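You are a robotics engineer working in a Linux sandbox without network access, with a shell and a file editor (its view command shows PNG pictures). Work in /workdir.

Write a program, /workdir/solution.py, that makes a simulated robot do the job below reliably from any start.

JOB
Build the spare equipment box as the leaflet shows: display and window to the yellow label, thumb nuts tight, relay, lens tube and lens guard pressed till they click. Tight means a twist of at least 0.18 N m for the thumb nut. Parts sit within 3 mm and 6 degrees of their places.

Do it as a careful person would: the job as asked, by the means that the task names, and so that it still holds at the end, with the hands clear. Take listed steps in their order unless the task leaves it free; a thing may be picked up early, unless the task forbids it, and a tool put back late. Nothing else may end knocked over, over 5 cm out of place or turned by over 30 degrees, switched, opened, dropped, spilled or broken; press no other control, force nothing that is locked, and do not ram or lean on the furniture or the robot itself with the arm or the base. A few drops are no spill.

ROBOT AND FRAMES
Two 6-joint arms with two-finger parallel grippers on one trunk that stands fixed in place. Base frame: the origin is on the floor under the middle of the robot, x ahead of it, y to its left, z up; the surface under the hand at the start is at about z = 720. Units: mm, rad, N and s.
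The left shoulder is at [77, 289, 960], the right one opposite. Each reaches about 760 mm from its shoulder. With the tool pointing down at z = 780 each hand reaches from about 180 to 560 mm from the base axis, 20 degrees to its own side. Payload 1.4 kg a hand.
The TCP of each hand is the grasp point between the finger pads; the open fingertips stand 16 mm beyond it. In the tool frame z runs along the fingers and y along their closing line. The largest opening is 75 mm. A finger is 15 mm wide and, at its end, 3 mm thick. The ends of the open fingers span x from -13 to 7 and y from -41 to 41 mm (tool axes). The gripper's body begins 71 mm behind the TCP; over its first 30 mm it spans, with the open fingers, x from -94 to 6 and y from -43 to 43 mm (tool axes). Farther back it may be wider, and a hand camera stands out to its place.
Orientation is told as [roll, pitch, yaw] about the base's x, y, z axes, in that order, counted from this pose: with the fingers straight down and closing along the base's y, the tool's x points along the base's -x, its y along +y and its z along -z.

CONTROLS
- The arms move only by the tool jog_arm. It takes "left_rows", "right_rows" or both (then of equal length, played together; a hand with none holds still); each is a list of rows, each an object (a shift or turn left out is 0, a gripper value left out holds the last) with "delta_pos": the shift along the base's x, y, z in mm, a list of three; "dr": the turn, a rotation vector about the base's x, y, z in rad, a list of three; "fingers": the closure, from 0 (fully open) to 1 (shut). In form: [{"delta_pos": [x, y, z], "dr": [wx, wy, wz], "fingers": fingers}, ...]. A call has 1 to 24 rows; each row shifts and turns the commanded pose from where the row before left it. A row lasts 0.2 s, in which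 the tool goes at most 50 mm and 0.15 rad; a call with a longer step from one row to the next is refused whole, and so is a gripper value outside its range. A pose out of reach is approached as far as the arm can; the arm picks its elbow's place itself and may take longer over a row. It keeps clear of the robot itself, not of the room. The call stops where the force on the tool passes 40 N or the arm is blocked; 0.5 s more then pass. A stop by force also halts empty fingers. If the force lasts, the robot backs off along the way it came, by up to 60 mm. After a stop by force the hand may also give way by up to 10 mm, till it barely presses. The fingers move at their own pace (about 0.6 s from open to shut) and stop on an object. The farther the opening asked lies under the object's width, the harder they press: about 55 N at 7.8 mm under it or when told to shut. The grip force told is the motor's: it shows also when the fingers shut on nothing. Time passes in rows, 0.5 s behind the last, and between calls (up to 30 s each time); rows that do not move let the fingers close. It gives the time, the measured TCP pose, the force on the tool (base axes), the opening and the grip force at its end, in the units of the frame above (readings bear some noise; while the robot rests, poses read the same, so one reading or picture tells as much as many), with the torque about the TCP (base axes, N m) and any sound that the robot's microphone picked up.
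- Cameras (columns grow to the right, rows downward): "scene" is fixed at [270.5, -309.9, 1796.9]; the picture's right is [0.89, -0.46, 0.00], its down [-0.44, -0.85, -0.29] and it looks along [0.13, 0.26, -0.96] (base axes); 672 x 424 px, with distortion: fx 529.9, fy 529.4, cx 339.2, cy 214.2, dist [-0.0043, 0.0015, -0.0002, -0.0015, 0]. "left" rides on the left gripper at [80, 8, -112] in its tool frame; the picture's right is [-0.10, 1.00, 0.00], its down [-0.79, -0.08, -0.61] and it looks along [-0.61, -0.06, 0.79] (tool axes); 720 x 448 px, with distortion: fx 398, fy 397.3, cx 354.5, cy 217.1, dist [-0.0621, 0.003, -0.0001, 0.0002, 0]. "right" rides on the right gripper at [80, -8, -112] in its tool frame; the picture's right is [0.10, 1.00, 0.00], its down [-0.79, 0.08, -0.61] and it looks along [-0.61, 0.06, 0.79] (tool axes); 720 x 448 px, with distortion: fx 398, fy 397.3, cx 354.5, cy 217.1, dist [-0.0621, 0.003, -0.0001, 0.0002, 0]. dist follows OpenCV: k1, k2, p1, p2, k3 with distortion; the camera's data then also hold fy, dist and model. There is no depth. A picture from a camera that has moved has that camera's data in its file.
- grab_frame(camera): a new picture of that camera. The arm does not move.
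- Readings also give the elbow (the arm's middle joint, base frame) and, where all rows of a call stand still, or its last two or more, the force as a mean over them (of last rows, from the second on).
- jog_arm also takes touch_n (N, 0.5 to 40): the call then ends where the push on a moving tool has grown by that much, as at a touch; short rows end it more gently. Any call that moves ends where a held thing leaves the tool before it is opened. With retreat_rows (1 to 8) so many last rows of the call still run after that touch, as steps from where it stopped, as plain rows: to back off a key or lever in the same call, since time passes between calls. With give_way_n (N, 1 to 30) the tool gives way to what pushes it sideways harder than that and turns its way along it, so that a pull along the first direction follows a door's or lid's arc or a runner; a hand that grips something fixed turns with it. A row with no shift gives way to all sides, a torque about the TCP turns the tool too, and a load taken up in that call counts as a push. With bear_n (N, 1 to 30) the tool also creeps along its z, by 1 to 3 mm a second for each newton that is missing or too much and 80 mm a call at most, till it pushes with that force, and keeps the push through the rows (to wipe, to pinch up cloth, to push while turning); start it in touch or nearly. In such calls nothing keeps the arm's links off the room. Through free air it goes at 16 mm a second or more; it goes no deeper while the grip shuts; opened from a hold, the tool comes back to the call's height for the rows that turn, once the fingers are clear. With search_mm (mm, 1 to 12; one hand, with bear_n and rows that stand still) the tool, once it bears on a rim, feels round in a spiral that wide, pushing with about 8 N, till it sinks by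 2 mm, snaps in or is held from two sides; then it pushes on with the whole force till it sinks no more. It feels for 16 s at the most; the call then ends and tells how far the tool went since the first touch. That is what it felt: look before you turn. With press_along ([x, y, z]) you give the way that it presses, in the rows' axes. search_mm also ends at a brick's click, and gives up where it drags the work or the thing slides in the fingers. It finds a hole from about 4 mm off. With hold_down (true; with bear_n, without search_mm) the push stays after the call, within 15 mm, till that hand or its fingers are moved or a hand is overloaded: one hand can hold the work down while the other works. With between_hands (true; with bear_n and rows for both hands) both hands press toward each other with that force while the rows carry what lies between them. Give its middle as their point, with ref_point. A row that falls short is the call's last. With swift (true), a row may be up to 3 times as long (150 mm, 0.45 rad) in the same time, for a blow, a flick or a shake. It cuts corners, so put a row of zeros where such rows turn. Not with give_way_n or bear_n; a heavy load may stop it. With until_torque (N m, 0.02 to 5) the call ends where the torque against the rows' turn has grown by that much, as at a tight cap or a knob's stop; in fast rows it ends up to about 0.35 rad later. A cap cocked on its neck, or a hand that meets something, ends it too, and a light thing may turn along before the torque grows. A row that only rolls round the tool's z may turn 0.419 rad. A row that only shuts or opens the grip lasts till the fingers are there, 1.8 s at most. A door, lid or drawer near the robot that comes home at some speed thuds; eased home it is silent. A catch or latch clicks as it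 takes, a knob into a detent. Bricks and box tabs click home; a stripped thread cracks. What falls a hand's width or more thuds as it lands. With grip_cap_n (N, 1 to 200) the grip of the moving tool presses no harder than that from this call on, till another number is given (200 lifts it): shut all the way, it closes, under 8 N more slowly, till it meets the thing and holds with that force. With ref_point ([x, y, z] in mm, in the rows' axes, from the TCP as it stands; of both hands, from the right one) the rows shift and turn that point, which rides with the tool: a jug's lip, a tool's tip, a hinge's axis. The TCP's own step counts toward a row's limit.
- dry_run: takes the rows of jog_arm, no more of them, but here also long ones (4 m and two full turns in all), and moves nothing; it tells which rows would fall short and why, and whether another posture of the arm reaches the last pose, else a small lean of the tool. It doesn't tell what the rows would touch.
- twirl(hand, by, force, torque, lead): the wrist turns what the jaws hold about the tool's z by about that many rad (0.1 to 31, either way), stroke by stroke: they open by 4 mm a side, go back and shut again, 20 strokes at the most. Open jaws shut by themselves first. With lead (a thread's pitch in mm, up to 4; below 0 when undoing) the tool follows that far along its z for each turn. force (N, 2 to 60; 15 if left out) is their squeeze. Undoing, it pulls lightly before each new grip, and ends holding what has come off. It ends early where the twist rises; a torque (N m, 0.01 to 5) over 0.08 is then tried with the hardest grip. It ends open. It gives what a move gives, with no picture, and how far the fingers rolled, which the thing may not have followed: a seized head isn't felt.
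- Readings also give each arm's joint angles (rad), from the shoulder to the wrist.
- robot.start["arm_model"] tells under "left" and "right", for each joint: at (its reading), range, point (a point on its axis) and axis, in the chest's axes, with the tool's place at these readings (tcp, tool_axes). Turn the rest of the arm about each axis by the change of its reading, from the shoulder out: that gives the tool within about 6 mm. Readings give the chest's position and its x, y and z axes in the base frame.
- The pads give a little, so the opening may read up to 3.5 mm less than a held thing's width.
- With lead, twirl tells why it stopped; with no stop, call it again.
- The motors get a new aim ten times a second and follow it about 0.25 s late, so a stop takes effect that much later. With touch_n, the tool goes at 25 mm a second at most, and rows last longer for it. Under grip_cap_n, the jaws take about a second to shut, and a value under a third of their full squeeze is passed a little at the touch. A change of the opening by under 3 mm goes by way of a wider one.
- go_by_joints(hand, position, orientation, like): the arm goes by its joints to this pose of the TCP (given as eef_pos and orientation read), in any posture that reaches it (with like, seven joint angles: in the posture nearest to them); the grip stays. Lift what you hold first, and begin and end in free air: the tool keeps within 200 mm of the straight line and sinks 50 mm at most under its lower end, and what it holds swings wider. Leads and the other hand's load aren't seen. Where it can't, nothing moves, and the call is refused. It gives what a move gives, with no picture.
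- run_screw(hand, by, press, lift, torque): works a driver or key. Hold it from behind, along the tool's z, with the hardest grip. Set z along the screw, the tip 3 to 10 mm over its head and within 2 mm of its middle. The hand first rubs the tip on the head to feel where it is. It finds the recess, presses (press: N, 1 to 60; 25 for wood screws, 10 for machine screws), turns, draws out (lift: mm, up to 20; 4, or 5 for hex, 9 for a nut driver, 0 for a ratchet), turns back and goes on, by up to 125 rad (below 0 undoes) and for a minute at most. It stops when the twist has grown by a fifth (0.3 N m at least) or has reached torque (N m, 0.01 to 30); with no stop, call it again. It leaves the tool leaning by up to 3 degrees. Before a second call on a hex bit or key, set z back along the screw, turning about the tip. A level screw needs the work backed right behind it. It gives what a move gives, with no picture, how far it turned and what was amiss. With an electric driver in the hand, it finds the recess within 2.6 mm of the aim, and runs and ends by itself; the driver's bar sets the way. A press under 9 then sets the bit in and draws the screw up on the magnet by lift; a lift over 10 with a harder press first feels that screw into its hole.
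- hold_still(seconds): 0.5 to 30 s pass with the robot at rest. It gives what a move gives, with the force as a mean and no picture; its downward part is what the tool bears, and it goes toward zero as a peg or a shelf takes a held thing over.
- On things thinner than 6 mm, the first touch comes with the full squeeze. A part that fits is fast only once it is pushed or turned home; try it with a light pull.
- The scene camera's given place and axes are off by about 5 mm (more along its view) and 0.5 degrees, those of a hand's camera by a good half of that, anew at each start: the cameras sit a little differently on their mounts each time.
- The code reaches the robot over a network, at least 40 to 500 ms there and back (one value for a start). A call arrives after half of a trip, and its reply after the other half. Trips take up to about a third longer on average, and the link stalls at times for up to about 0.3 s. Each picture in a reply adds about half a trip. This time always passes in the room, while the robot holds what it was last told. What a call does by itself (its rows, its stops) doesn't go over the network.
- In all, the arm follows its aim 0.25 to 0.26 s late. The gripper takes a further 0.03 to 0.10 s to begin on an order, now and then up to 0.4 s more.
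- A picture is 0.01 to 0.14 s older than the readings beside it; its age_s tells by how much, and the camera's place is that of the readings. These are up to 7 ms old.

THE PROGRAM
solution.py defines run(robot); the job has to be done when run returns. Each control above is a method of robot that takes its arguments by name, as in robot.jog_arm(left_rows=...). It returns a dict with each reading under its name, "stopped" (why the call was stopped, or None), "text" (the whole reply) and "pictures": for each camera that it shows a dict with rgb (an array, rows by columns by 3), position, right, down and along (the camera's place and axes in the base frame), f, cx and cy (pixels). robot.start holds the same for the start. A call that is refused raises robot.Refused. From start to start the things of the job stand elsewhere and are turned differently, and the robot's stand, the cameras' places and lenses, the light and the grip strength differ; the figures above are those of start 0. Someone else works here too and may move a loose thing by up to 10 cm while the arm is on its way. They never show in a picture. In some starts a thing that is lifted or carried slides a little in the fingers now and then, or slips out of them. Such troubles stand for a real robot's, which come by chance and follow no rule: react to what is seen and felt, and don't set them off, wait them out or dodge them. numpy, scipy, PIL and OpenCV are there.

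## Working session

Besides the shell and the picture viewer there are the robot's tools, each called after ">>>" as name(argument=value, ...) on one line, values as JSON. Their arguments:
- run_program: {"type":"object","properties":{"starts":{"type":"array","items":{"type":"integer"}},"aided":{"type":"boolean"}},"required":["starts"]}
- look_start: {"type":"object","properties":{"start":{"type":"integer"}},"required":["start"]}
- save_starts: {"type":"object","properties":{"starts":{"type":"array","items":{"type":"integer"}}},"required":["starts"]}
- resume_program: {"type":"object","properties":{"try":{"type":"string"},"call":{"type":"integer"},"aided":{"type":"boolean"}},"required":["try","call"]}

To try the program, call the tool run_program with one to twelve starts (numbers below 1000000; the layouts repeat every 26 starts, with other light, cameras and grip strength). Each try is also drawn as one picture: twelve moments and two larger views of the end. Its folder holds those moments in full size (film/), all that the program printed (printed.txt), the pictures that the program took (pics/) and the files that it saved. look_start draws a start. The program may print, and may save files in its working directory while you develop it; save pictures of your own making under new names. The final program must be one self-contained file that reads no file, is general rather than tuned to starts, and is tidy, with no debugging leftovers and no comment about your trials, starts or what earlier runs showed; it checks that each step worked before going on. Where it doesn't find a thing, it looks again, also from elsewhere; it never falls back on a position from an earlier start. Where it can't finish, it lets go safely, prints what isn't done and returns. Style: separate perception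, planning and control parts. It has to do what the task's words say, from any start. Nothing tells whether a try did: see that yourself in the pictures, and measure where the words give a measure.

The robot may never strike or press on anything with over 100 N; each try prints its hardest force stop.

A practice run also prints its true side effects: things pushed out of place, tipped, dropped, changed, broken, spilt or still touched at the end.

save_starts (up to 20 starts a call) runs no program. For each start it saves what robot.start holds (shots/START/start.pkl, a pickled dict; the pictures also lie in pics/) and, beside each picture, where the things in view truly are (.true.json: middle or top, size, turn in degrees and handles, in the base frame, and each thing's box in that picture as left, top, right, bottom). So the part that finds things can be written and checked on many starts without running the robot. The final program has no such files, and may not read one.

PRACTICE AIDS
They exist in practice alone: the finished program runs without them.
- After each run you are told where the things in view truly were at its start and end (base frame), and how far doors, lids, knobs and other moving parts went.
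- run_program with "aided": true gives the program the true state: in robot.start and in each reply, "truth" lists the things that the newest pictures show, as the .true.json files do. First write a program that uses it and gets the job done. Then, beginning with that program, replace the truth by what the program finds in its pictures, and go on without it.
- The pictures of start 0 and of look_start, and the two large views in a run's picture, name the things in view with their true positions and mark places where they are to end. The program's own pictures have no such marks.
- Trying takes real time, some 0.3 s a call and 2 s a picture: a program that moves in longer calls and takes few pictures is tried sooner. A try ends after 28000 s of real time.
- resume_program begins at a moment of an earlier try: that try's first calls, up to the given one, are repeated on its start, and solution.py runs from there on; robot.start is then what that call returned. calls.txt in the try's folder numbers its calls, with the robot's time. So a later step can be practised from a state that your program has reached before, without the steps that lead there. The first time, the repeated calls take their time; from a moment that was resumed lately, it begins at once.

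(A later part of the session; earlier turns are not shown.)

```bash
cd /workdir; cat src/k_room.py src/m_drag.py
```

```text
# ======================================================================================
# Planning: free space
# ======================================================================================

FIXED = "fixed"
ROBOT_BODY = [Box((-100, -425, 0), (170, 425, 155)), Cylinder(70, 0, 300, 60, 300), Cylinder(70, 0, 300, 60, -300)]
# Clearances: level, upright.
FINGER_MARGIN, BODY_MARGIN, TRAVEL_MARGIN = (2, 1.4), (7, 5), (16, 14)


def disc(radius):
    return cv2.getStructuringElement(cv2.MORPH_ELLIPSE, (2 * int(radius) + 1,) * 2)


def floor_cells(points):
    """Rows and columns on the floor's grid."""
    cells = np.clip(np.round(FLOOR.cells(points)).astype(int), 0, np.array(FLOOR.size) - 1)
    return cells[..., 1], cells[..., 0]


def paint_hull(image, corners, value, grow=0):
    outline = cv2.convexHull(np.round(FLOOR.cells(corners) * 16).astype(np.int32))
    cv2.fillConvexPoly(image, outline, value, shift=4)
    if grow:
        cv2.polylines(image, [outline], True, value, 2 * grow, shift=4)


class Clutter:
    """What is not part of the job: how high it stands over the table, and where the table is bare.

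    The rim of low clutter is mostly its blind side, so the fingers may go there if they have to."""

    def __init__(self, heights, bare):
        self.plain, self.bare = heights.astype(np.uint16), bare.copy()
        for solid in ROBOT_BODY:
            paint_hull(self.plain, solid.corners(), solid.corners()[:, 2].max())
        self.heights = {level: cv2.dilate(self.plain, disc(level)) for level, _ in (FINGER_MARGIN, BODY_MARGIN, TRAVEL_MARGIN)}
        self.with_rim = self.heights[FINGER_MARGIN[0]]
        self.heights[FINGER_MARGIN[0]] = np.where(self.with_rim > 50, self.with_rim, cv2.erode(self.plain, disc(7)))

    def grazed(self, points):
        """How many points lie in the clutter, its rim included."""
        return int((points[:, 2] - FINGER_MARGIN[1] < TABLE_Z + self.with_rim[floor_cells(points)]).sum())

    def round(self, corners):
        """The clutter round a part with these corners. What the part covers lies lower than it does."""
        covered = np.zeros_like(self.bare)
        paint_hull(covered, corners, 1)
        return Clutter(self.plain * (1 - covered), self.bare) if self.plain[covered > 0].any() else self

    def berth(self):
        """For each cell, the distance to the nearest clutter that is more than a low rail."""
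        return cv2.distanceTransform((self.plain < 50).astype(np.uint8), cv2.DIST_L2, 5)

    def rim(self):
        """Points along the outline of all that stands on the table."""
        outlines = cv2.findContours((self.with_rim > 0).astype(np.uint8), cv2.RETR_LIST, cv2.CHAIN_APPROX_NONE)[0]
        places = FLOOR.place(*np.vstack([np.zeros((1, 2))] + [outline[::8, 0] for outline in outlines]).T)
        return np.column_stack([places, np.full(len(places), TABLE_Z)])


class Room:
    """Height maps of the table with parts on it. What clears them also clears them from straight above."""

    def __init__(self, clutter, poses):
        self.clutter, self.poses = clutter, poses
        hulls = [(pose(hull), thing) for thing, pose in poses.items() for hull in thing.shape.hulls]
        hulls.sort(key=lambda entry: entry[0][:, 2].max())
        self.owners = [FIXED] + [thing for _, thing in hulls]
        self.tops = np.array([TABLE_Z] + [corners[:, 2].max() for corners, _ in hulls])
        self.maps = {level: np.zeros(FLOOR.size[::-1], np.uint8) for level in clutter.heights}
        for (level, image), (number, (corners, _)) in itertools.product(self.maps.items(), enumerate(hulls, 1)):
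            paint_hull(image, corners, number, level)

    def blockers(self, points, margin):
        """The parts that come within the margin of these points; FIXED stands for all else."""
        level, gap = margin
        cells, low = floor_cells(points), points[:, 2] - gap
        numbers = self.maps[level][cells]
        found = {self.owners[n] for n in np.unique(numbers[low < self.tops[numbers]])}
        return found | ({FIXED} if (low < TABLE_Z + self.clutter.heights[level][cells]).any() else set())

    def hand_blockers(self, side, tool, opening):
        return self.blockers(tool(finger_points(opening)), FINGER_MARGIN) | self.blockers(tool(body_points(side)), BODY_MARGIN)

    def tidied(self):
        """The room without the small loose parts."""
        return Room(self.clutter, {thing: pose for thing, pose in self.poses.items() if thing.where == "built" or is_large(thing.kind)})

    def clearance(self, reserved=()):
        """For each cell, the distance to the nearest part, clutter, table edge or reserved hull."""
        free = (self.clutter.bare & (self.maps[FINGER_MARGIN[0]] == 0)).astype(np.uint8)
        for corners in reserved:
            paint_hull(free, corners, 0)
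        return cv2.distanceTransform(free, cv2.DIST_L2, 5)


@functools.cache
def one_finger():
    points = []
    for z in np.concatenate([np.arange(FINGER_TIP, -20, -3), np.arange(-20, -66, -5)]):
        far, thick = (np.interp(-z, -FINGER[:, 0], FINGER[:, n]) for n in (1, 2))
        step = 3.5 if z > -20 else 6
        points += [(x, y, z) for x in np.linspace(far, FINGER_FRONT, int((FINGER_FRONT - far) / step) + 2)
                   for y in np.linspace(0, thick, int(thick / step) + 2)]
    return np.array(points)


def finger_points(opening):
    finger = one_finger() + (0, opening / 2, 0)
    return np.vstack([finger, finger * (1, -1, 1)])


@functools.cache
def body_points(side):
    """Points on the gripper's body, the wrist, the camera's stalk and the camera."""
    x, y, _ = MOUNTS[side].p
    cube = MOUNTS[side](Box((-10, -10, -20), (10, 10, 0)).skin(10))
    boxes = Box((-94, -45, -101), (6, 45, -68)), Box((-84, -40, -205), (-4, 40, -101)), Box((0, y - 8, -140), (x, y + 8, -120))
    return np.vstack([cube, *(box.skin(12) for box in boxes)])


def hand_touches(side, tool, opening, shape, pose):
    """Whether the open hand comes too near to this one shape."""
    local = pose.inv() @ tool
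    return (shape.distance(local(finger_points(opening))).min() < 1.2
            or shape.distance(local(body_points(side))).min() < 6)


# ======================================================================================
# Planning: paths
# ======================================================================================

def joints_for(belief, side, tool):
    """The joint readings at which the hand truly has this pose, or None if it can't."""
    found = belief.joints_at(side, tool)
    return found[1] if found and all(map(within_limits, found)) else None


def between(a, b, share):
    return Pose(a.p + share * (b.p - a.p), rot_of(share * vector_of(b.R @ a.R.T)) @ a.R)


def lifted(belief, side, tool, level):
    """The pose raised to at least this level, and drawn in or out until the arm reaches it with no less ease."""
    bearing, _ = polar_of(side, tool.p)
    found = belief.joints_at(side, tool)
    if found and level <= tool.p[2]:
        return tool
    elbow = min(EASY_ELBOW, found[1][2] - 0.03) if found else EASY_ELBOW
    for back in sorted(range(-100, 200, 10), key=abs):
        raised = tool.raised(max(level - tool.p[2], 0)).shifted(rot_z(bearing) @ (-back, 0, 0))
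        joints = joints_for(belief, side, raised)
        if joints is not None and joints[2] > elbow:
            return raised
    return None


def viewpoints(belief, point, distance=330.0, rolls=(0.0, 0.9, -0.9), tilt=0.0):
    """Sides and tool poses from which a point shows well above the fingers, those nearest to the tilt first."""
    found = []
    for side, roll in itertools.product(SIDES, rolls):
        for lean in sorted(np.arange(-0.15, 0.8, 0.075), key=lambda lean: abs(lean - tilt)):
            axes = tool_axes(polar_of(side, point)[0] + roll, lean)
            tool = Pose(point - axes @ (MOUNTS[side].p + distance * rot_y(-0.45)[:, 2]), axes)
            joints = joints_for(belief, side, tool)
            if joints is not None and joints[2] > EASY_ELBOW and 200 < tool.p[0] < 640 and tool.p[2] > TABLE_Z + 125:
                found.append((abs(lean - tilt) + 0.1 * abs(roll), side, tool))
                break
    return [entry[1:] for entry in sorted(found, key=lambda entry: entry[0])]


def side_views(belief, pose):
    """Viewpoints from which a part's front or back shows, those that face it most squarely first."""
    views = viewpoints(belief, pose.p + 15 * UP, 300.0, (0.0, 0.7, -0.7, 1.4, -1.4), 0.3)
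    return sorted(views, key=lambda view: -abs(unit(pose.inv()(view[1](MOUNTS[view[0]].p)))[1]))


def plan_route(belief, room, side, start, goal, opening, load=()):
    """The lowest clear way across: the poses over start and goal between which the joints turn evenly.

    load holds the corners of what is carried, in the tool's frame."""
    cloud = np.vstack([finger_points(opening)[::3], body_points(side)[::2], np.reshape(load, (-1, 3))])
    for level in np.arange(max(start.p[2], goal.p[2]) - 60, 1080, 15):
        ends = [lifted(belief, side, tool, level) for tool in (start, goal)]
        if None in ends:
            break
        a, b = (belief.joints_at(side, tool)[0] for tool in ends)
        across = (belief.frame(side) @ forward(side, q) for q in np.linspace(a, b, int(np.abs(b - a).max() / 0.03) + 2))
        slanted = [between(tool, end, share) for tool, end in zip((start, goal), ends)
                   for share in (0.25, 0.5, 0.75) if norm(tool.p[:2] - end.p[:2]) > 1]
        if not (any(room.blockers(tool(cloud), TRAVEL_MARGIN) for tool in across)
                or any(room.blockers(tool(cloud), FINGER_MARGIN) for tool in slanted)):
            return ends
    return None


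# ======================================================================================
# Planning: drawing the bracket within reach
# ======================================================================================

NEAREST_STUD = 230.0
FRICTION_RADIUS = 72.0
DRAG_GRID = Grid((260, -420), (580, 420), 16).points.reshape(-1, 2)


@dataclass
class Drag:
    """A straight pull at one stud: the bracket's poses and the grips on the way, and the parts in the way."""
    poses: list
    grips: list
    blockers: set
    cost: float


def swept(poses):
    """The hulls that the bracket needs free on its way through these poses, and round the last one."""
    corners = [pose(SHAPES["bracket"].hulls[0] * (1.2, 1.35, 1)) for pose in poses]
    return [np.vstack(pair) for pair in zip(corners, corners[1:])] + [poses[-1](SHAPES["bracket"].hulls[0] * (1.2, 1.9, 1))]


def dragged(pose, stud, target, steps):
    """The bracket's poses while a stud is pulled straight to target; its middle trails behind."""
    arm = pose.R @ (*stud, 0)
    start = (pose.p + arm)[:2]
    way, shares = target - start, np.linspace(0, 1, steps)
    course, length = np.arctan2(way[1], way[0]), norm(arm)
    lag = wrap(np.arctan2(arm[1], arm[0]) - course)
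    lags = 2 * np.arctan(np.tan(lag / 2) * np.exp(-shares * norm(way) * length / (FRICTION_RADIUS ** 2 + length ** 2)))
    middles = start + np.outer(shares, way) - length * np.column_stack([np.cos(course + lags), np.sin(course + lags)])
    return [upright(x, y, pose.p[2], pose.yaw + a - lag) for (x, y), a in zip(middles, lags)] if abs(lag) < 1.7 else []


def site_cost(pose, parts, spare=0.0):
    """For each part, about how many extra moves it takes with the bracket here, and the cost of seats out of reach.

    parts holds each part's place and radius. The studs leave the fingers only two headings at the relay's seat."""
    points = pose([(x, y, 0) for x, y in [*STUDS, GAUGE_SEAT, (0, HOOD_HANDLE_Y), RELAY_SEAT]])[:, :2]
    bases = np.array([ARM_BASE[side][:2] for side in SIDES])
    beyond = np.linalg.norm(points[:, None] - bases, axis=-1) - UPRIGHT_REACH + spare
    able = beyond[4:].max(0) <= max(beyond[4:].max(0).min(), 0)
    distance = np.linalg.norm(parts[:, None, :2] - bases[able], axis=-1).min(1)
    moves = np.where(distance < 490, 0, np.where(distance < 620, 1, np.where(parts[:, 2] > 60, 5, 1.5)))
    roll = min(abs(wrap(pose.yaw + heading - polar_of(side, points[-1])[0]))
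               for side in itertools.compress(SIDES, able) for heading in (0, -np.pi / 2))
    short = max(beyond.min(1).max(), NEAREST_STUD + spare - points[:, 0].min(), 50 * (roll - 1.7) + spare)
    return moves, (50 + short if short > 0 else 0) + 2 * (not able.all())


def sweep_blockers(poses, points, owners):
    """The owners of the points that the bracket comes nearer to than it is, and nearer than is safe."""
    base, hit = SHAPES["bracket"].solids[0], np.zeros(len(points), bool)
    gaps = [base.distance(pose.inv()(points) * (1, 1, 0) + 10 * UP) for pose in poses]
    for pose, gap in zip(poses, gaps):
        hit |= gap < np.minimum(4 + 0.2 * norm(pose.p - poses[0].p), 18).clip(max=gaps[0] - 1)
    return set(owners[hit])


def drag_grips(belief, room, bracket, hold, poses):
    """The best grips, all with one tilt, that keep a stud in hand along these poses."""
    def grip(side, tilt, pose, turn, rise=90.0):
        heading = polar_of(side, pose((*hold.at, 0)))[0] + turn
        return make_grip(belief, room, bracket, pose, side, hold, heading, tilt, grip_tool(hold, pose, heading, tilt), PICK_GAPS[:1], rise)

    def best_turn(side, tilt, pose):
        grips = {turn: grip(side, tilt, pose, turn) for turn in HEADINGS[2:-2]}
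        return min((turn for turn in grips if grips[turn]), key=lambda turn: grips[turn].cost, default=None)

    for tilt, side in itertools.product(TILTS[:8], sorted(SIDES, key=lambda side: polar_of(side, poses[0].p)[1])):
        first = best_turn(side, tilt, poses[0])
        last = None if first is None else best_turn(side, tilt, poses[-1])
        if last is not None:
            grips = [grip(side, tilt, pose, turn, 0.0) for pose, turn in zip(poses, np.linspace(first, last, len(poses)))]
            if all(grips) and grips[0].cost < 3 * tilt + 1.5 + 10 * len(grips[0].blockers):
                return grips
    return None


def hemmed_in(belief, clutter, site):
    """The small parts that could not be taken with ease any more once the box stands at this pose."""
    room = Room(clutter, {belief.of_kind("bracket")[0]: site, belief.of_kind("hood")[0]: site.raised(HOOD_SEAT_Z)})
    near = [thing for thing in belief.standing() if thing.where == "table" and not is_large(thing.kind)
            and norm((belief.pose(thing).p - site.p)[:2]) < 170]
    return {thing for thing in near if not best_by_key(grips_at(belief, room, thing, belief.pose(thing), gaps=PICK_GAPS[:2]))}


def plan_drag(belief, room, bracket):
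    """The pull that saves the most work, or None if the bracket is best left where it is."""
    loose = [thing for thing in belief.standing() if thing.where == "table" and thing is not bracket]
    parts = np.array([(*belief.pose(thing).p[:2], thing.shape.radius) for thing in loose]).reshape(-1, 3)
    outlines = [belief.pose(thing)(thing.shape.edges(1e4 * UP, 8.0)[0]) for thing in loose] + [room.clutter.rim()]
    owners = np.repeat(np.array(loose + [FIXED], object), [len(outline) for outline in outlines])
    points, pose = np.vstack(outlines), belief.pose(bracket)
    pulls = []
    for hold, target in itertools.product(HOLDS["bracket"], DRAG_GRID - (40, 0)):
        ends = dragged(pose, hold.at, target, 2)
        if ends and (room.clutter.bare[floor_cells(ends[1](0.85 * bracket.shape.hulls[0]))]).all():
            moves, cost = site_cost(ends[1], parts, spare=10.0)
            pulls.append((cost + 1.5 + norm(ends[1].p - pose.p) / 200, moves, hold, target))
    pulls.sort(key=lambda pull: pull[0] + pull[1].sum())
    moves, cost = site_cost(pose, parts)
    drags = [Drag([], [], set(), cost + moves.sum())]
    for cost, moves, hold, target in pulls:
        if cost + moves.sum() > drags[-1].cost:
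            break
        poses = dragged(pose, hold.at, target, int(norm(target - pose((*hold.at, 0))[:2]) / 20) + 2)
        blockers = sweep_blockers(poses, points, owners)
        cost += sum(max(n, 4 if is_large(thing.kind) else 1.2) if thing in blockers else n for thing, n in zip(loose, moves))
        grips = FIXED not in blockers and cost < drags[-1].cost - 0.3 and drag_grips(belief, room, bracket, hold, poses)
        if grips:
            drags.append(Drag(poses, grips, blockers.union(*(grip.blockers for grip in grips)), cost))
    return drags[-1] if drags[-1].poses else None
```

```bash
cd /workdir; cat src/p_hand.py src/q_watcher.py
```

```text
# ======================================================================================
# Control: one hand
# ======================================================================================

ROWS_PER_CALL = 24
# The longest step of a row: mm, rad.
FAST, CARRY, NEAR, SLOW = (45.0, 0.14), (32.0, 0.1), (16.0, 0.06), (4.0, 0.02)
LEAD_IN = np.array([0.012, 0, 0, 0, 0.01, 0.03])


class Trouble(Exception):
    """A step did not go as planned."""


def paced(path, pace):
    """Poses along path(0 to 1) that start and end softly and keep within the pace."""
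    poses = [path(share) for share in np.linspace(0, 1, 9)]
    steps = max(max(norm(b.p - a.p) / pace[0], norm(vector_of(b.R @ a.R.T)) / pace[1]) for a, b in zip(poses, poses[1:]))
    count = int(8 * 1.4 * steps) + 1
    times = np.arange(1, count + 1) / count
    return [path(share) for share in 0.3 * times + 0.7 * (1 - np.cos(np.pi * times)) / 2]


def eased(side, readings):
    """The readings after the first, with more rows wherever a nearly straight elbow would turn fast."""
    joints = [inverse(side, reading) for reading in readings]
    elbows = [STRAIGHT_ELBOW if q is None else q[2] for q in joints]
    rows = []
    for a, b, before, after in zip(readings, readings[1:], elbows, elbows[1:]):
        count = int(abs(after - before) / 0.05) + 1 if min(before, after) < EASY_ELBOW else 1
        rows += [between(a, b, (n + 1) / count) for n in range(count)]
    return rows + rows[-1:] * (2 if min(elbows[-6:]) < EASY_ELBOW else 0)


class Hand:
    """Moves one arm. It is given true poses and works out the readings that belong to them."""

    def __init__(self, robot, side, belief):
        self.robot, self.side, self.belief = robot, side, belief
        self.thing, self.grip, self.seen_load, self.held_width, self.camera_twists = None, None, None, 0.0, []
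        self.take(robot.start)
        self.command, self.parked, self.safe_level = self.read, False, 0.0

    def listen(self, reply):
        heard = [line for line in reply["text"].splitlines() if "heard" in line]
        if self.thing and any(sound in line for line in heard for sound in ("snap", "click")):
            self.thing.fast = True
        return reply

    def take(self, reply):
        self.read, self.joints = tool_of(self.side, reply), joints_of(self.side, reply)
        self.opening = reply[self.side + "_opening"]
        self.belief.note_joints(self.side, self.joints)

    @property
    def tool(self):
        return self.belief.true_tool(self.side, self.read, self.joints)

    @property
    def load(self):
        """The held part's pose in the tool's frame."""
        return self.belief.mount(self.side) @ self.seen_load

    @property
    def carried(self):
        """The held part's pose."""
        return self.tool @ self.load

    def tool_for(self, pose):
        """The tool's pose at which the held part has this one."""
        return pose @ self.load.inv()

    def reading_for(self, tool):
        found = self.belief.joints_at(self.side, tool)
        return forward(self.side, found[1]) if found else self.read @ self.tool.inv() @ tool

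    def jog(self, rows, **options):
        """Plays rows, after which the command is where the tool stands. Notices if the load has gone."""
        reply = self.listen(self.robot.jog_arm(**{self.side + "_rows": rows}, **options))
        self.take(reply)
        self.command, self.parked = self.read, False
        if self.thing and (self.opening < self.held_width - 4 or "left the tool" in (reply["stopped"] or "")):
            thing, self.thing, pose = self.thing, None, self.carried
            self.belief.put(thing, upright(*pose(thing.shape.middle)[:2], yaw=pose.yaw), "lost")
            thing.misses = DOUBTED
            raise Trouble(f"the {thing.kind} slipped from the fingers")
        return reply

    def play(self, readings, fingers=None, **options):
        """Plays a row for each reading. Gives the last reply."""
        poses = [self.command, *readings]
        rows = [{"delta_pos": (b.p - a.p).tolist(), "dr": vector_of(b.R @ a.R.T).tolist()} for a, b in zip(poses, poses[1:])]
        if fingers is not None:
            rows[0]["fingers"] = float(np.clip(1 - fingers / FULL_OPENING, 0, 1))
        for first in range(0, len(rows), ROWS_PER_CALL):
            reply = self.jog(rows[first:first + ROWS_PER_CALL], **options)
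            if reply["stopped"] or "out of reach" in reply["text"]:
                return reply
        if "bear_n" not in options:
            self.command = poses[-1]
        return reply

    def line(self, start, tool, pace):
        """The readings for a straight move from the reading `start` to the true pose `tool`."""
        q = inverse(self.side, start)
        first = self.belief.true_tool(self.side, start, self.joints if q is None else q)
        return paced(lambda share: self.reading_for(between(first, tool, share)), pace)

    def swing(self, start, tool, pace):
        """The readings for a move in which the joints turn evenly."""
        a, b = inverse(self.side, start), inverse(self.side, self.reading_for(tool))
        if a is None or b is None:
            return self.line(start, tool, pace)
        return paced(lambda share: forward(self.side, a + share * (b - a)), pace)

    def glide(self, readings, fingers=None):
        """A move through free air. A stretched arm is moved gently and given time to come to rest."""
        reply = self.play(eased(self.side, [self.command, *readings]), fingers)
        if reply["stopped"] or norm(self.read.p - readings[-1].p) > 25:
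            raise Trouble(f"the {self.side} hand did not get to its place: {reply['stopped'] or 'out of reach'}")
        self.command = between(self.command, self.read, 0.6)

    def move(self, tool, pace=NEAR, fingers=None):
        self.glide(self.line(self.command, tool, pace), fingers)

    def stroke(self, goal, depth=0.0):
        """Comes down to the reading `goal` and on by depth, always from the same side, as the joints have play."""
        top = goal.raised(10)
        aside = forward(self.side, inverse(self.side, top) + LEAD_IN)
        rows = [self.command.raised(max(top.p[2] - self.command.p[2], 0))] * 2 + [aside, aside, between(aside, top, 0.6), top]
        rows += [goal.raised(height) for height in np.linspace(10, -depth, int(depth / 3.5) + 4)[1:]]
        return self.play(rows) if depth else self.glide(rows)

    def travel(self, ends, goal, fingers=None):
        """Up to the first end, across to the second and down to the goal."""
        pace = CARRY if self.thing else FAST
        readings = self.line(self.command, ends[0], pace)
        readings += self.swing(readings[-1], ends[1], pace)
        self.safe_level = 0.0
        self.glide(readings + self.line(readings[-1], goal, pace), fingers)
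        self.safe_level = goal.p[2]

    def rise(self, height):
        """Goes straight up by this height, or as far as the arm reaches."""
        for by in np.arange(height, 3, -6):
            if joints_for(self.belief, self.side, self.tool.raised(by)) is not None:
                return self.move(self.tool.raised(by))

    def press(self, force):
        """Presses down with this force, then takes most of the strain off the soft arm again."""
        self.play([self.command] * 10, bear_n=force)
        self.play([self.command.raised(force / 3)] * 2)
        self.command = self.read

    def set_fingers(self, opening, **options):
        return self.play([self.command] * 2, opening, **options)

    def picture(self):
        """Takes a picture. The camera's told pose is off by a steady twist, but else it is the newest reading."""
        data = self.listen(self.robot.grab_frame(camera=self.side))["pictures"][self.side]
        told, camera = told_camera(data), self.read @ MOUNTS[self.side]
        self.camera_twists.append([*(camera.p - told.p), *vector_of(camera.R @ told.R.T)])
        self.read = told.moved(np.median(self.camera_twists, 0), told.p) @ MOUNTS[self.side].inv()
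        picture = Picture(self.side, data, self.read, self.joints, self.opening)
        mask_gripper(picture, self.belief.mount(self.side))
        self.belief.aim(picture)
        return picture


# ======================================================================================
# Control: moving about and looking
# ======================================================================================

# Tool poses as polar_tool takes them: bearing, radius, height, tilt, roll.
PARK = (-0.9, 250, 980)
SURVEY_VIEWS = [(-1.0, 260, 970, 0, 0.3), (-0.65, 230, 980, 0, 0), (-0.3, 215, 950, -0.2, 0), (0.15, 230, 980, 0, 0),
                (0.5, 215, 950, -0.2, 0), (0.95, 230, 980, 0, 0), (0.9, 330, 930, 0.3, 0.6), (0.6, 380, 950, 0.25, 0),
                (0.6, 420, 910, 0, -1.3), (0.55, 520, 900, 0.55, 0), (0.1, 520, 900, 0.55, 0), (0.15, 420, 910, 0, 1.3),
                (0.1, 380, 950, 0.25, 0), (-0.35, 520, 900, 0.55, 0), (-0.45, 380, 950, 0.25, 0)]


class Watcher:
    """Both hands and what their cameras have learnt of the table."""

    def __init__(self, robot):
        self.belief = Belief()
        self.hands = {side: Hand(robot, side, self.belief) for side in SIDES}
        self.clutter, self.table_colours, self.scans = Clutter(*np.zeros((2, *FLOOR.size[::-1]), np.uint8)), {}, 0

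    def one(self, kind):
        return self.belief.of_kind(kind)[0]

    def room(self, without=None):
        clutter = self.clutter.round(self.belief.pose(without)(without.shape.corners)) if without else self.clutter
        return Room(clutter, {thing: self.belief.pose(thing) for thing in self.belief.standing([without])})

    def travel(self, hand, goal, opening=None):
        """Takes one hand to a pose in free air, with the other hand out of the way."""
        for other in self.hands.values():
            if other is not hand:
                self.park(other)
        self.cross(hand, goal, opening)

    def route(self, hand, goal, opening=None):
        load = hand.load(hand.thing.shape.skin) if hand.thing else ()
        return plan_route(self.belief, self.room(), hand.side, hand.tool, goal, max(hand.opening, opening or 0), load)

    def cross(self, hand, goal, opening=None):
        ends = self.route(hand, goal, opening)
        if ends is None:
            raise Trouble("there is no clear way for the arm")
        hand.travel(ends, goal, opening)

    def park(self, hand):
        if not hand.parked:
            self.cross(hand, polar_tool(hand.side, *PARK))
            hand.parked = True

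    def look(self, hand, ignored=()):
        """Takes a picture and learns from it; a second one if it agrees badly. Gives it and each seen part's score."""
        for last in (False, True):
            picture, kept = hand.picture(), (self.belief.mean.copy(), self.belief.cov.copy())
            picture.table = self.table_colours.get(hand.side)
            held = [(hand.thing.shape, picture.pose @ hand.seen_load)] if hand.thing else []
            scores = self.belief.observe(picture, held, ignored)
            if last or overall(scores) > 0.3 or sum(count for _, count in scores.values()) < 50:
                break
            self.belief.mean, self.belief.cov = kept
            self.belief.shake(hand.side, 3)
        for thing, (score, count) in scores.items():
            thing.misses = 0 if score > 0.4 else thing.misses + (score < 0.2 and count > 25)
        if hand.thing:
            hand.seen_load = picture.pose.inv() @ follow_load(picture, hand.thing.shape, picture.pose @ hand.seen_load).pose
        return picture, scores

    def looks_from(self, views, ignored=()):
        """Takes a picture from each viewpoint to which there is a clear way, as far as pictures are asked for."""
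        for side, tool in views:
            if self.route(self.hands[side], tool):
                self.travel(self.hands[side], tool, 0)
                yield self.look(self.hands[side], ignored)[0]

    def scan(self):
        """Pictures of the whole table from both hands, each time from somewhat other bearings."""
        turn, self.scans = 0.15 * np.sin(2.0 * self.scans), self.scans + 1
        return list(self.looks_from((side, polar_tool(side, bearing + turn, *rest)) for side in SIDES for bearing, *rest in SURVEY_VIEWS))

    def survey(self):
        """Learns the hands' errors, the places of the parts and what else stands on the table."""
        for _ in range(3):
            pictures = self.scan()
            self.table_colours = {side: table_colour([p for p in pictures if p.side == side]) for side in SIDES}
            for picture in pictures:
                picture.table = self.table_colours[picture.side]
            if map_table(self.belief, pictures):
                break
        else:
            raise Trouble("the bracket is not to be found")
        self.clutter = Clutter(*clutter_map(pictures, self.belief.placed(self.belief.standing())))
        for thing in self.belief.standing():
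            self.face(thing, pictures)
        if any(thing.where == "lost" for thing in self.belief.things):
            self.search_table()
            self.clutter = Clutter(*clutter_map(pictures, self.belief.placed(self.belief.standing())))

    def search_table(self):
        """Looks over the whole table again for the parts that are lost."""
        lost = [thing for thing in self.belief.things if thing.where == "lost"]
        pictures = self.scan()
        for thing in lost:
            fit = locate(self.belief, pictures, thing, WORK_AREA, LOW_LEVELS)
            if fit.weight > FOUND:
                self.adopt(thing, fit.pose, pictures)

    def seek(self, thing, radius=110.0):
        """Looks for a part round the place where it was, from several sides, and else all over the table."""
        centre, pictures = footing(thing.kind, self.belief.pose(thing)), []
        grid = Grid(centre[:2] - radius - thing.shape.radius, centre[:2] + radius + thing.shape.radius)
        ignored = self.belief.assembly() if thing.kind == "bracket" else [thing]
        for picture in self.looks_from(viewpoints(self.belief, centre)[:5], ignored):
            pictures.append(picture)
            if len(pictures) > 1:
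                fit = locate(self.belief, pictures, thing, grid, levels_near(self.belief, thing), seats_for(self.belief, thing))
                if fit.weight > (0.5 if len(pictures) < 4 else FOUND):
                    return self.adopt(thing, fit.pose, pictures)
        thing.where, thing.misses = "lost", 0
        self.search_table()

    def adopt(self, thing, pose, pictures):
        """Takes a part to be at a pose where these pictures show it. The bracket takes along what is built on it."""
        if thing.kind == "bracket":
            old = self.belief.pose(thing)
            pose = upright(*pose.p, old.yaw + wrap(pose.yaw - old.yaw, np.pi))
            self.belief.move_assembly(pose)
        else:
            self.belief.put(thing, pose)
        self.belief.observe(pictures[-1])
        self.face(thing, pictures)

    def face(self, thing, pictures):
        """Makes sure on which side a part has its front, if it has one, and looks from there if need be."""
        def evidence_in(some):
            return front_evidence(list(some), thing.kind, self.belief.pose(thing), self.belief.placed(self.belief.standing([thing])))

        if thing.kind in FRONTS and thing.lie is None:
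            evidence = evidence_in(pictures)
            for view in side_views(self.belief, self.belief.pose(thing))[:5]:
                if abs(evidence) < 1.5:
                    evidence += evidence_in(self.looks_from([view]))
            if abs(evidence) < 0.5:
                thing.misses = DOUBTED
            elif evidence < 0:
                self.belief.turn_round(thing)

    def find_strays(self):
        """Seeks each loose part that has fallen or has failed to show where it was believed to be."""
        for thing in self.belief.things:
            if thing.where in ("lost", "table") and thing.misses >= DOUBTED:
                self.seek(thing)
        self.need("bracket")

    def need(self, kind):
        """Makes sure that a loose part of this kind is known."""
        for thing in sorted(self.belief.of_kind(kind), key=lambda thing: thing.where != "table"):
            if thing.where == "lost":
                self.seek(thing)
            if thing.where == "table":
                return
        raise Trouble(f"the {kind} is not to be found")
```

```bash
cd /workdir; cat src/r_builder.py src/s_steps.py
```

```text
# ======================================================================================
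# Control: taking and leaving parts
# ======================================================================================

class Mover(Watcher):
    """Takes parts and puts them elsewhere on the table."""

    def reach_for(self, thing, grip):
        """Brings the open fingers round a part, looking on the way."""
        hand, planned = self.hands[grip.side], self.belief.pose(thing)
        self.travel(hand, lifted(self.belief, hand.side, grip.tool, grip.tool.p[2] + grip.clear + 30) or grip.tool.raised(grip.clear), grip.opening)
        for height in (grip.clear, 0):
            score, count = self.look(hand)[1].get(thing, (0, 0))
            if score < 0.3 and count > 8:
                thing.misses = DOUBTED
                raise Trouble(f"the {thing.kind} is not where it was")
            hand.move(followed(grip, planned, self.belief.pose(thing)).raised(height))
        return hand

    def grasp(self, thing, grip):
        """Shuts the fingers on a part and learns how it sits in them."""
        hand = self.reach_for(thing, grip)
        self.look(hand)
        hand.set_fingers(0)
        if abs(hand.opening - grip.hold.width + 1) > 4:
            hand.set_fingers(grip.opening)
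            thing.misses = DOUBTED
            raise Trouble(f"the fingers missed the {thing.kind}")
        self.belief.loosen([thing], 1.5, 1.5)
        picture, _ = self.look(hand)
        hand.thing, hand.seen_load, hand.held_width = thing, picture.pose.inv() @ self.belief.pose(thing), hand.opening
        hand.grip, thing.where = grip, "held"
        return hand

    def pick(self, thing, grip):
        hand = self.grasp(thing, grip)
        thing.fast = False
        hand.rise(20)
        return hand

    def let_go(self, hand, pose, where, opening):
        """Opens the fingers; the part is then taken to be at this pose."""
        thing, hand.thing = hand.thing, None
        self.belief.put(thing, pose, where, *((0.7, 0.5) if where == "built" else (2.0, 1.5)))
        hand.set_fingers(opening)

    def put_down(self, move):
        hand, had_fallen = self.hands[move.pick.side], move.thing.lie is not None
        self.travel(hand, hand.tool_for(move.pose.raised(20)))
        self.look(hand)
        hand.move(hand.tool_for(move.pose.raised(3)))
        hand.move(hand.tool_for(move.pose.raised(-1.5)), SLOW)
        self.let_go(hand, Pose((*hand.carried.p[:2], move.pose.p[2]), move.pose.R), "table", move.place.opening)
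        hand.rise(move.place.clear + 11)
        score, count = self.look(hand)[1].get(move.thing, (0, 0))
        if had_fallen or (score < 0.4 and count > 8):
            self.seek(move.thing, 60.0)

    def carry(self, move):
        """Takes a part to another spot on the table; or, if parts are in the way there, one of those."""
        for other in in_the_way(self.room(move.thing), move):
            return self.clear_away(other, [move.pose(move.thing.shape.corners * 1.3)], [move.thing])
        self.pick(move.thing, move.pick)
        self.put_down(move)

    def set_aside(self, hand):
        """Puts what a hand holds down on a free spot, the way it was taken up."""
        move = return_move(self.belief, self.room(), hand.thing, hand.grip, hand.load)
        if move is None:
            raise Trouble(f"there is no free spot for the {hand.thing.kind}")
        self.put_down(move)

    def make_way(self, thing, picks, reserved=(), busy=()):
        """Clears away a part that keeps the fingers from this one."""
        for grip in picks:
            if grip.blockers and can_be_freed(grip) and grip.blockers.isdisjoint(busy):
                return self.clear_away(min(grip.blockers, key=lambda other: other.shape.radius), reserved, (*busy, thing))
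        raise Trouble(f"the {thing.kind} is out of reach")

    def clear_away(self, thing, reserved=(), busy=()):
        room = self.room(thing)
        picks = picks_for(self.belief, room, thing)
        move = table_move(self.belief, room, thing, picks, reserved=reserved)
        if move:
            self.carry(move)
        else:
            self.make_way(thing, picks, reserved, busy)

    def draw_bracket(self):
        """Pulls the bracket by a stud to where the hands reach it well, once the way and the place are clear."""
        bracket = self.one("bracket")
        for _ in range(12):
            self.find_strays()
            drag = plan_drag(self.belief, self.room(bracket), bracket)
            poses = drag.poses if drag else [self.belief.pose(bracket)]
            blockers = hemmed_in(self.belief, self.clutter, poses[-1]) | (drag.blockers if drag else set())
            for thing in sorted(blockers, key=lambda other: self.belief.pose(other).p[0]):
                self.clear_away(thing, swept(poses))
            if not drag:
                return
            if not blockers:
                self.pull(bracket, drag)

    def pull(self, bracket, drag):
        hand = self.reach_for(bracket, drag.grips[0])
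        bracket.misses = DOUBTED
        hand.set_fingers(0, grip_cap_n=18)
        try:
            readings = [hand.command]
            for grip in drag.grips[1:]:
                goal = hand.reading_for(grip.tool)
                readings += [between(readings[-1], goal, share) for share in (0.5, 1)]
            if not hand.play(eased(hand.side, readings))["stopped"]:
                behind = np.clip((readings[-1].p - hand.read.p) * (1, 1, 0), -25, 25)
                hand.play([hand.command.shifted(behind * share) for share in (0.25, 0.5, 0.75, 1)])
            hand.move(hand.tool, SLOW)
        finally:
            hand.set_fingers(drag.grips[-1].opening, grip_cap_n=200)
        stud = np.array([*drag.grips[0].hold.at, 0])
        pose = min(drag.poses, key=lambda pose: norm(pose(stud) - hand.tool(PINCH)))
        self.belief.put(bracket, pose.shifted((hand.tool(PINCH) - pose(stud)) * (1, 1, 0)))
        hand.rise(90)
        self.seek(bracket, 50)


# ======================================================================================
# Control: the steps of the job
# ======================================================================================

SEATED = 2.5
# Readings of the twist on a nut, which hold the wrist's friction: where it begins to bear, enough, aimed at.
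NUT_BEARS, NUT_TIGHT, NUT_AIM = 0.2, 0.29, 0.36


class Builder(Mover):
    """Fits the parts in the leaflet's order and checks each of them."""

    def __init__(self, robot):
        super().__init__(robot)
        self.refusal, self.todo = robot.Refused, [seat for step in LEAFLET for seat in step]

    def build(self):
        self.persist(self.survey)
        self.persist(self.draw_bracket)
        while self.todo:
            self.persist(self.fit, self.todo[0])
            done = self.todo.pop(0)
            if done.finish == "screw" and self.todo[0].finish != "screw":
                for seat in LEAFLET[-2]:
                    self.persist(self.fit, seat)

    def persist(self, step, *arguments, tries=7):
        """Runs a step, and after a mishap frees the hands and runs it again."""
        for left in reversed(range(tries)):
            try:
                self.free_hands()
                return step(*arguments)
            except (Trouble, self.refusal) as trouble:
                if not left:
                    raise Trouble(str(trouble)) from trouble

    def free_hands(self):
        for hand in self.hands.values():
            hand.rise(hand.safe_level - hand.tool.p[2])
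            if hand.thing:
                self.set_aside(hand)

    def stand_clear(self):
        self.free_hands()
        for hand in self.hands.values():
            self.park(hand)

    def fit(self, seat):
        """Puts a part on its seat, or takes hold of the one that is there, and makes it fast."""
        self.find_strays()
        thing = occupant(self.belief, seat)
        hand = self.retake(thing, seat) if thing else self.insert(seat)
        thing = hand.thing
        if seat.finish == "screw":
            self.screw(hand, seat)
        else:
            self.push_home(hand, seat)
        hand.rise(max(seat.entry, hand.grip.clear) + 10)
        self.check_seated(hand, thing, seat)

    def bring(self, seat):
        """Stands up and moves parts until one for this seat can be taken straight to it. Gives that move."""
        for _ in range(10):
            self.find_strays()
            self.need(seat.kind)
            pose = seat_pose(self.belief, seat)
            move, thing, picks = next_move(self.belief, self.room, seat, pose)
            if move and move.pose is pose:
                return move
            if move:
                self.carry(move)
            else:
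                self.make_way(thing, picks)
        raise Trouble(f"the {seat.kind} can't be brought to its place")

    def retake(self, thing, seat):
        grips = seat_grips(self.belief, self.room(thing), thing, seat, self.belief.pose(thing), 25.0)
        if not grips:
            raise Trouble(f"the {thing.kind} on its seat is out of reach")
        return self.grasp(thing, min(grips.values(), key=lambda grip: grip.cost))

    def insert(self, seat):
        """Takes a part to its seat and lets it in past the rim."""
        move = self.bring(seat)
        hand = self.pick(move.thing, move.pick)
        hand.grip.opening = move.place.opening
        pose = nearest_fit(seat.kind, move.pose, (move.place.tool @ hand.load).yaw)
        self.travel(hand, hand.tool_for(pose.raised(seat.entry + 22)))
        score, count = self.look(hand)[1].get(self.one("bracket"), (0, 0))
        if score < 0.2 and count > 25:
            self.one("bracket").misses = DOUBTED
            raise Trouble("the bracket is not where it was")
        self.enter(hand, seat)
        return hand

    def over(self, hand, seat, height):
        """The tool's pose with its load at this height over the seat."""
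        return hand.tool_for(nearest_fit(seat.kind, seat_pose(self.belief, seat), hand.carried.yaw).raised(height))

    def height(self, hand, seat):
        return float(hand.carried.p[2] - seat_pose(self.belief, seat).p[2])

    def enter(self, hand, seat):
        """Strokes down until the load is past the rim. Each stroke is rehearsed in the air first.

        If the first strokes fail, the later ones try a ring round the aim."""
        for attempt in range(10):
            aside = rot_z(2.4 * attempt) @ (1.2 * (attempt > 2), 0, 0)
            for depth in (0, 11):
                hand.stroke(hand.reading_for(self.over(hand, seat, seat.entry + 3).shifted(aside)), depth)
                self.look(hand)
            if self.height(hand, seat) < seat.entry - 2.5 and (seat.finish == "screw" or self.sink(hand, seat)):
                return
        raise Trouble(f"the {seat.kind} did not go in")

    def lower(self, hand, seat, height, pace=SLOW, **options):
        """Goes straight down to this height, keeping the level push that the arm has."""
        start = hand.tool
        first = hand.reading_for(start)
        push = (hand.command.p - first.p) * (1, 1, 0)
        hand.play([reading.shifted(push) for reading in hand.line(first, start.raised(height - self.height(hand, seat)), pace)], **options)

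    def sink(self, hand, seat):
        """Lowers the load onto its seat. If it hangs on the way, lifts it out again and gives False."""
        if self.height(hand, seat) > 10:
            self.lower(hand, seat, 6, (8.0, 0.02), touch_n=15)
        if self.height(hand, seat) < 13:
            self.lower(hand, seat, -4)
        self.belief.loosen(self.belief.assembly(), 0.7, 0.3)
        self.look(hand)
        if self.height(hand, seat) < (SEATED if seat.finish == "rest" else seat.entry - 2.5):
            return True
        hand.move(hand.tool.raised(seat.entry + 4 - self.height(hand, seat)))
        return False

    def push_home(self, hand, seat):
        """Presses a part that has to click until it has, and lets go of the load on its seat."""
        thing = hand.thing
        for force in (20, 28, 32) if seat.finish == "click" else ():
            if not thing.fast:
                hand.press(force)
                self.belief.loosen(self.belief.assembly(), 0.7, 0.3)
                self.look(hand)
        if seat.finish == "rest" and self.height(hand, seat) > SEATED and not self.sink(hand, seat):
            self.enter(hand, seat)
        height = self.height(hand, seat)
        pose = nearest_fit(seat.kind, seat_pose(self.belief, seat), hand.carried.yaw)
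        self.let_go(hand, pose.raised(height * (height > SEATED)), "built", hand.grip.opening)
        if seat.finish == "click" and not thing.fast:
            raise Trouble(f"the {thing.kind} did not click")

    def check_seated(self, hand, thing, seat):
        picture, scores = self.look(hand)
        score, count = scores.get(thing, (0, 0))
        if score < 0.3 and count > 15:
            thing.where, thing.misses = "table", DOUBTED
            raise Trouble(f"the {thing.kind} does not show on its seat")

    def screw(self, hand, seat):
        """Rolls the held nut down its stud stroke by stroke, till the twist rises and it can be tightened."""
        if self.height(hand, seat) > NUT_REST + 1:
            self.lower(hand, seat, NUT_REST - 2)
        nut, base, height = hand.thing, seat_pose(self.belief, seat), np.clip(self.height(hand, seat), 0, NUT_REST)
        bears, hand.thing = nut.fast, None
        self.belief.put(nut, base.raised(height), "built", 0.7, 0.5)
        low, high = roll_range(self.belief, hand.side, base)
        try:
            for stroke in range(int((NUT_REST + 3) / NUT_PITCH * 2 * np.pi / (high - low))):
                if bears and self.tighten(hand, nut):
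                    nut.z, nut.fast = base.p[2], True
                    return
                start = roll_angle(hand.side, hand.tool, base)
                bears = bool(self.roll(hand, nut, low, 1.5, until_torque=NUT_BEARS)["stopped"])
                nut.z = max(nut.z - NUT_PITCH * (start - roll_angle(hand.side, hand.tool, base)) / (2 * np.pi), base.p[2])
                self.regrip(hand, nut, min(high, low + 1.6) if bears else high, look=bears or stroke % 3 == 0)
            raise Trouble("the nut does not get tight")
        finally:
            hand.set_fingers(NUT_OPENING)

    def roll(self, hand, nut, to, press=0.0, **options):
        """Rolls the hand round the nut to an angle from the arm's bearing."""
        pose = self.belief.pose(nut).raised(-press)
        start = roll_angle(hand.side, hand.tool, pose)
        angles = np.linspace(start, to, int(abs(to - start) / 0.14) + 2)[1:]
        return hand.play([hand.reading_for(nut_tool(hand.side, pose, angle)) for angle in angles], **options)

    def regrip(self, hand, nut, to, look):
        hand.set_fingers(NUT_OPENING)
        self.roll(hand, nut, to)
        if look:
            self.belief.loosen(self.belief.assembly(), 0.5, 0.3)
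            self.look(hand)
        hand.set_fingers(0)
        if abs(hand.opening - HOLDS["nut"][0].width + 1) > 4:
            nut.where, nut.misses = "table", DOUBTED
            raise Trouble("the fingers missed the nut")

    def tighten(self, hand, nut):
        """Turns on in small steps, reading the twist at rest after each. Gives whether it got high enough."""
        pose, twists = self.belief.pose(nut), [0.0]
        for angle in roll_angle(hand.side, hand.tool, pose) - 0.06 * np.arange(1, 14):
            twists.append(hand.play([hand.reading_for(nut_tool(hand.side, pose, angle))] * 3)[hand.side + "_moment"][2])
            if min(twists[-2:]) > NUT_AIM:
                break
        return max(map(min, twists, twists[1:])) > NUT_TIGHT


def work(builder):
    try:
        builder.build()
    except Trouble as trouble:
        print(f"Stopped: {trouble}. Not fitted: {', '.join(seat.kind for seat in builder.todo)}.")
    try:
        builder.persist(builder.stand_clear, tries=3)
    except Trouble as trouble:
        print(f"The hands could not be taken clear: {trouble}.")


def run(robot):
    work(Builder(robot))
```

```bash
cd /workdir; sed -n '/FAR guard/,/DROP nut/p' runs/032_start85/log.txt | cut -c1-260
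```

```text
[62 94s] FAR guard#20 704
[62 94s] clear_away guard#20
[62 94s]  carry M(guard#20 G(left w26 t54 h-12 o46 c9.0 at[709.  60. 739.] ) -> P([494. 184. 720.] y-3) h-15)
[62 94s]   pick guard#20 G(left w26 t54 h-12 o46 c9.0 at[709.  60. 739.] )
[62 94s]    park right
[63 126s]       ~ jog_a r 9 [-194.   -34.3   32.2]  at [210.3, -502.4, 983.7] F [1.7, -1.5, 1.1] M [-0.01, 0.02, -0.02] op 0.1  
[64 131s]      ~ jog_a l 24 [ 472.4 -337.2  -51. ]  at [687.0, 161.8, 932.5] F [-10.4, 2.2, -2.3] M [0.01, 0.01, -0.05] op 46.0  
[65 134s]      ~ jog_a l 10 [  24.2 -102.8 -143.3]  at [710.2, 57.8, 789.5] F [-8.4, 3.9, 1.4] M [0.02, 0.0, -0.05] op 46.0  
[66 134s]      look guard#20:0.86/85 plate#5:0.76/112[-2.   0.6] bracket#0:0.62/80[-1.2  0.2] drier#9:0.64/46[-0.7  0.3] | low:  tool [708.2  58.8 785.1]
[67 136s]      ~ jog_a l 3 [  0.1  -0.1 -32.1]  at [711.2, 57.8, 757.5] F [-9.9, 4.4, 2.6] M [0.02, 0.04, 0.03] op 46.0  
[68 136s]      look guard#20:0.87/75 damper#1:0.79/104[-2.1  0.8] plate#5:0.79/167[-2.   0.6] bracket#0:0.64/85[-0.6 -0.3] | low:  tool [709.4  58.4 753.8]
[69 138s]      ~ jog_a l 4 [ -0.2   0.6 -13.8]  at [710.5, 58.0, 743.8] F [-4.9, 2.0, 1.3] M [0.0, 0.02, 0.01] op 46.0  
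[70 138s]      look guard#20:0.63/60 damper#1:0.80/126[-2.2  0.8] plate#5:0.69/161[-2.1  0.5] bracket#0:0.66/71[-0.5 -0.3] | low:  tool [708.8  58.7 739.8]
[71 139s]      ~ jog_a l 2 [0. 0. 0.]  at [711.1, 58.4, 744.3] F [-1.9, 0.9, 1.3] M [0.02, 0.0, 0.01] op 0.0  
[72 141s]      ~ jog_a l 2 [0. 0. 0.]  at [711.1, 57.9, 744.2] F [-4.5, 1.5, 2.3] M [0.01, -0.03, 0.02] op 46.1  
[72 141s]    TROUBLE the fingers missed the guard
[73 142s]   ~ jog_a l 4 [ 0.6 -0.  42.6]  at [710.9, 57.8, 783.2] F [-6.1, 1.4, -0.6] M [-0.03, -0.02, 0.01] op 46.1  
[73 142s] clear_away guard#20
[73 142s]  carry M(guard#20 G(left w26 t54 h-12 o46 c9.0 at[709.  60. 739.] ) -> P([494. 184. 720.] y-3) h-15)
[73 142s]   pick guard#20 G(left w26 t54 h-12 o46 c9.0 at[709.  60. 739.] )
[73 142s]    park right
[74 145s]      ~ jog_a l 3 [0.3 0.7 2.1]  at [711.5, 59.0, 785.4] F [2.7, -1.1, -0.6] M [0.02, 0.01, 0.02] op 46.1  
[75 145s]      look guard#20:0.02/93 plate#5:0.77/137[-2.1  0.5] bracket#0:0.67/81[-0.5 -0.3] drier#9:0.69/43[-0.8  0.4] | low:  tool [708.8  58.5 780.1]
[75 145s]    TROUBLE the guard is not where it was
[75 145s] GAVE UP far guard the guard is not where it was
[75 145s] FAR drier#9 685
[75 145s] clear_away drier#9
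[75 145s]  make_way drier#9 [G(right w18 t50 h16 o38 c12.6 at[ 713. -115.  759.] ['bracket#0']) G(right w18 t52 h16 o38 c12.7 at[ 713. -115.  759.] ['bracket#0']) G(right w18 t50 h24 o38 c12.8 at[ 713. -116.  759.] ['bracket#0']) G(right w18 t54 h16 o38 c12.8 
[75 145s]   TROUBLE the drier is out of reach
[75 145s] clear_away drier#9
[75 145s]  make_way drier#9 [G(right w18 t50 h16 o38 c12.6 at[ 713. -115.  759.] ['bracket#0']) G(right w18 t52 h16 o38 c12.7 at[ 713. -115.  759.] ['bracket#0']) G(right w18 t50 h24 o38 c12.8 at[ 713. -116.  759.] ['bracket#0']) G(right w18 t54 h16 o38 c12.8 
[75 145s]   TROUBLE the drier is out of reach
[75 145s] GAVE UP far drier the drier is out of reach
[75 145s] DROP nut#16
```

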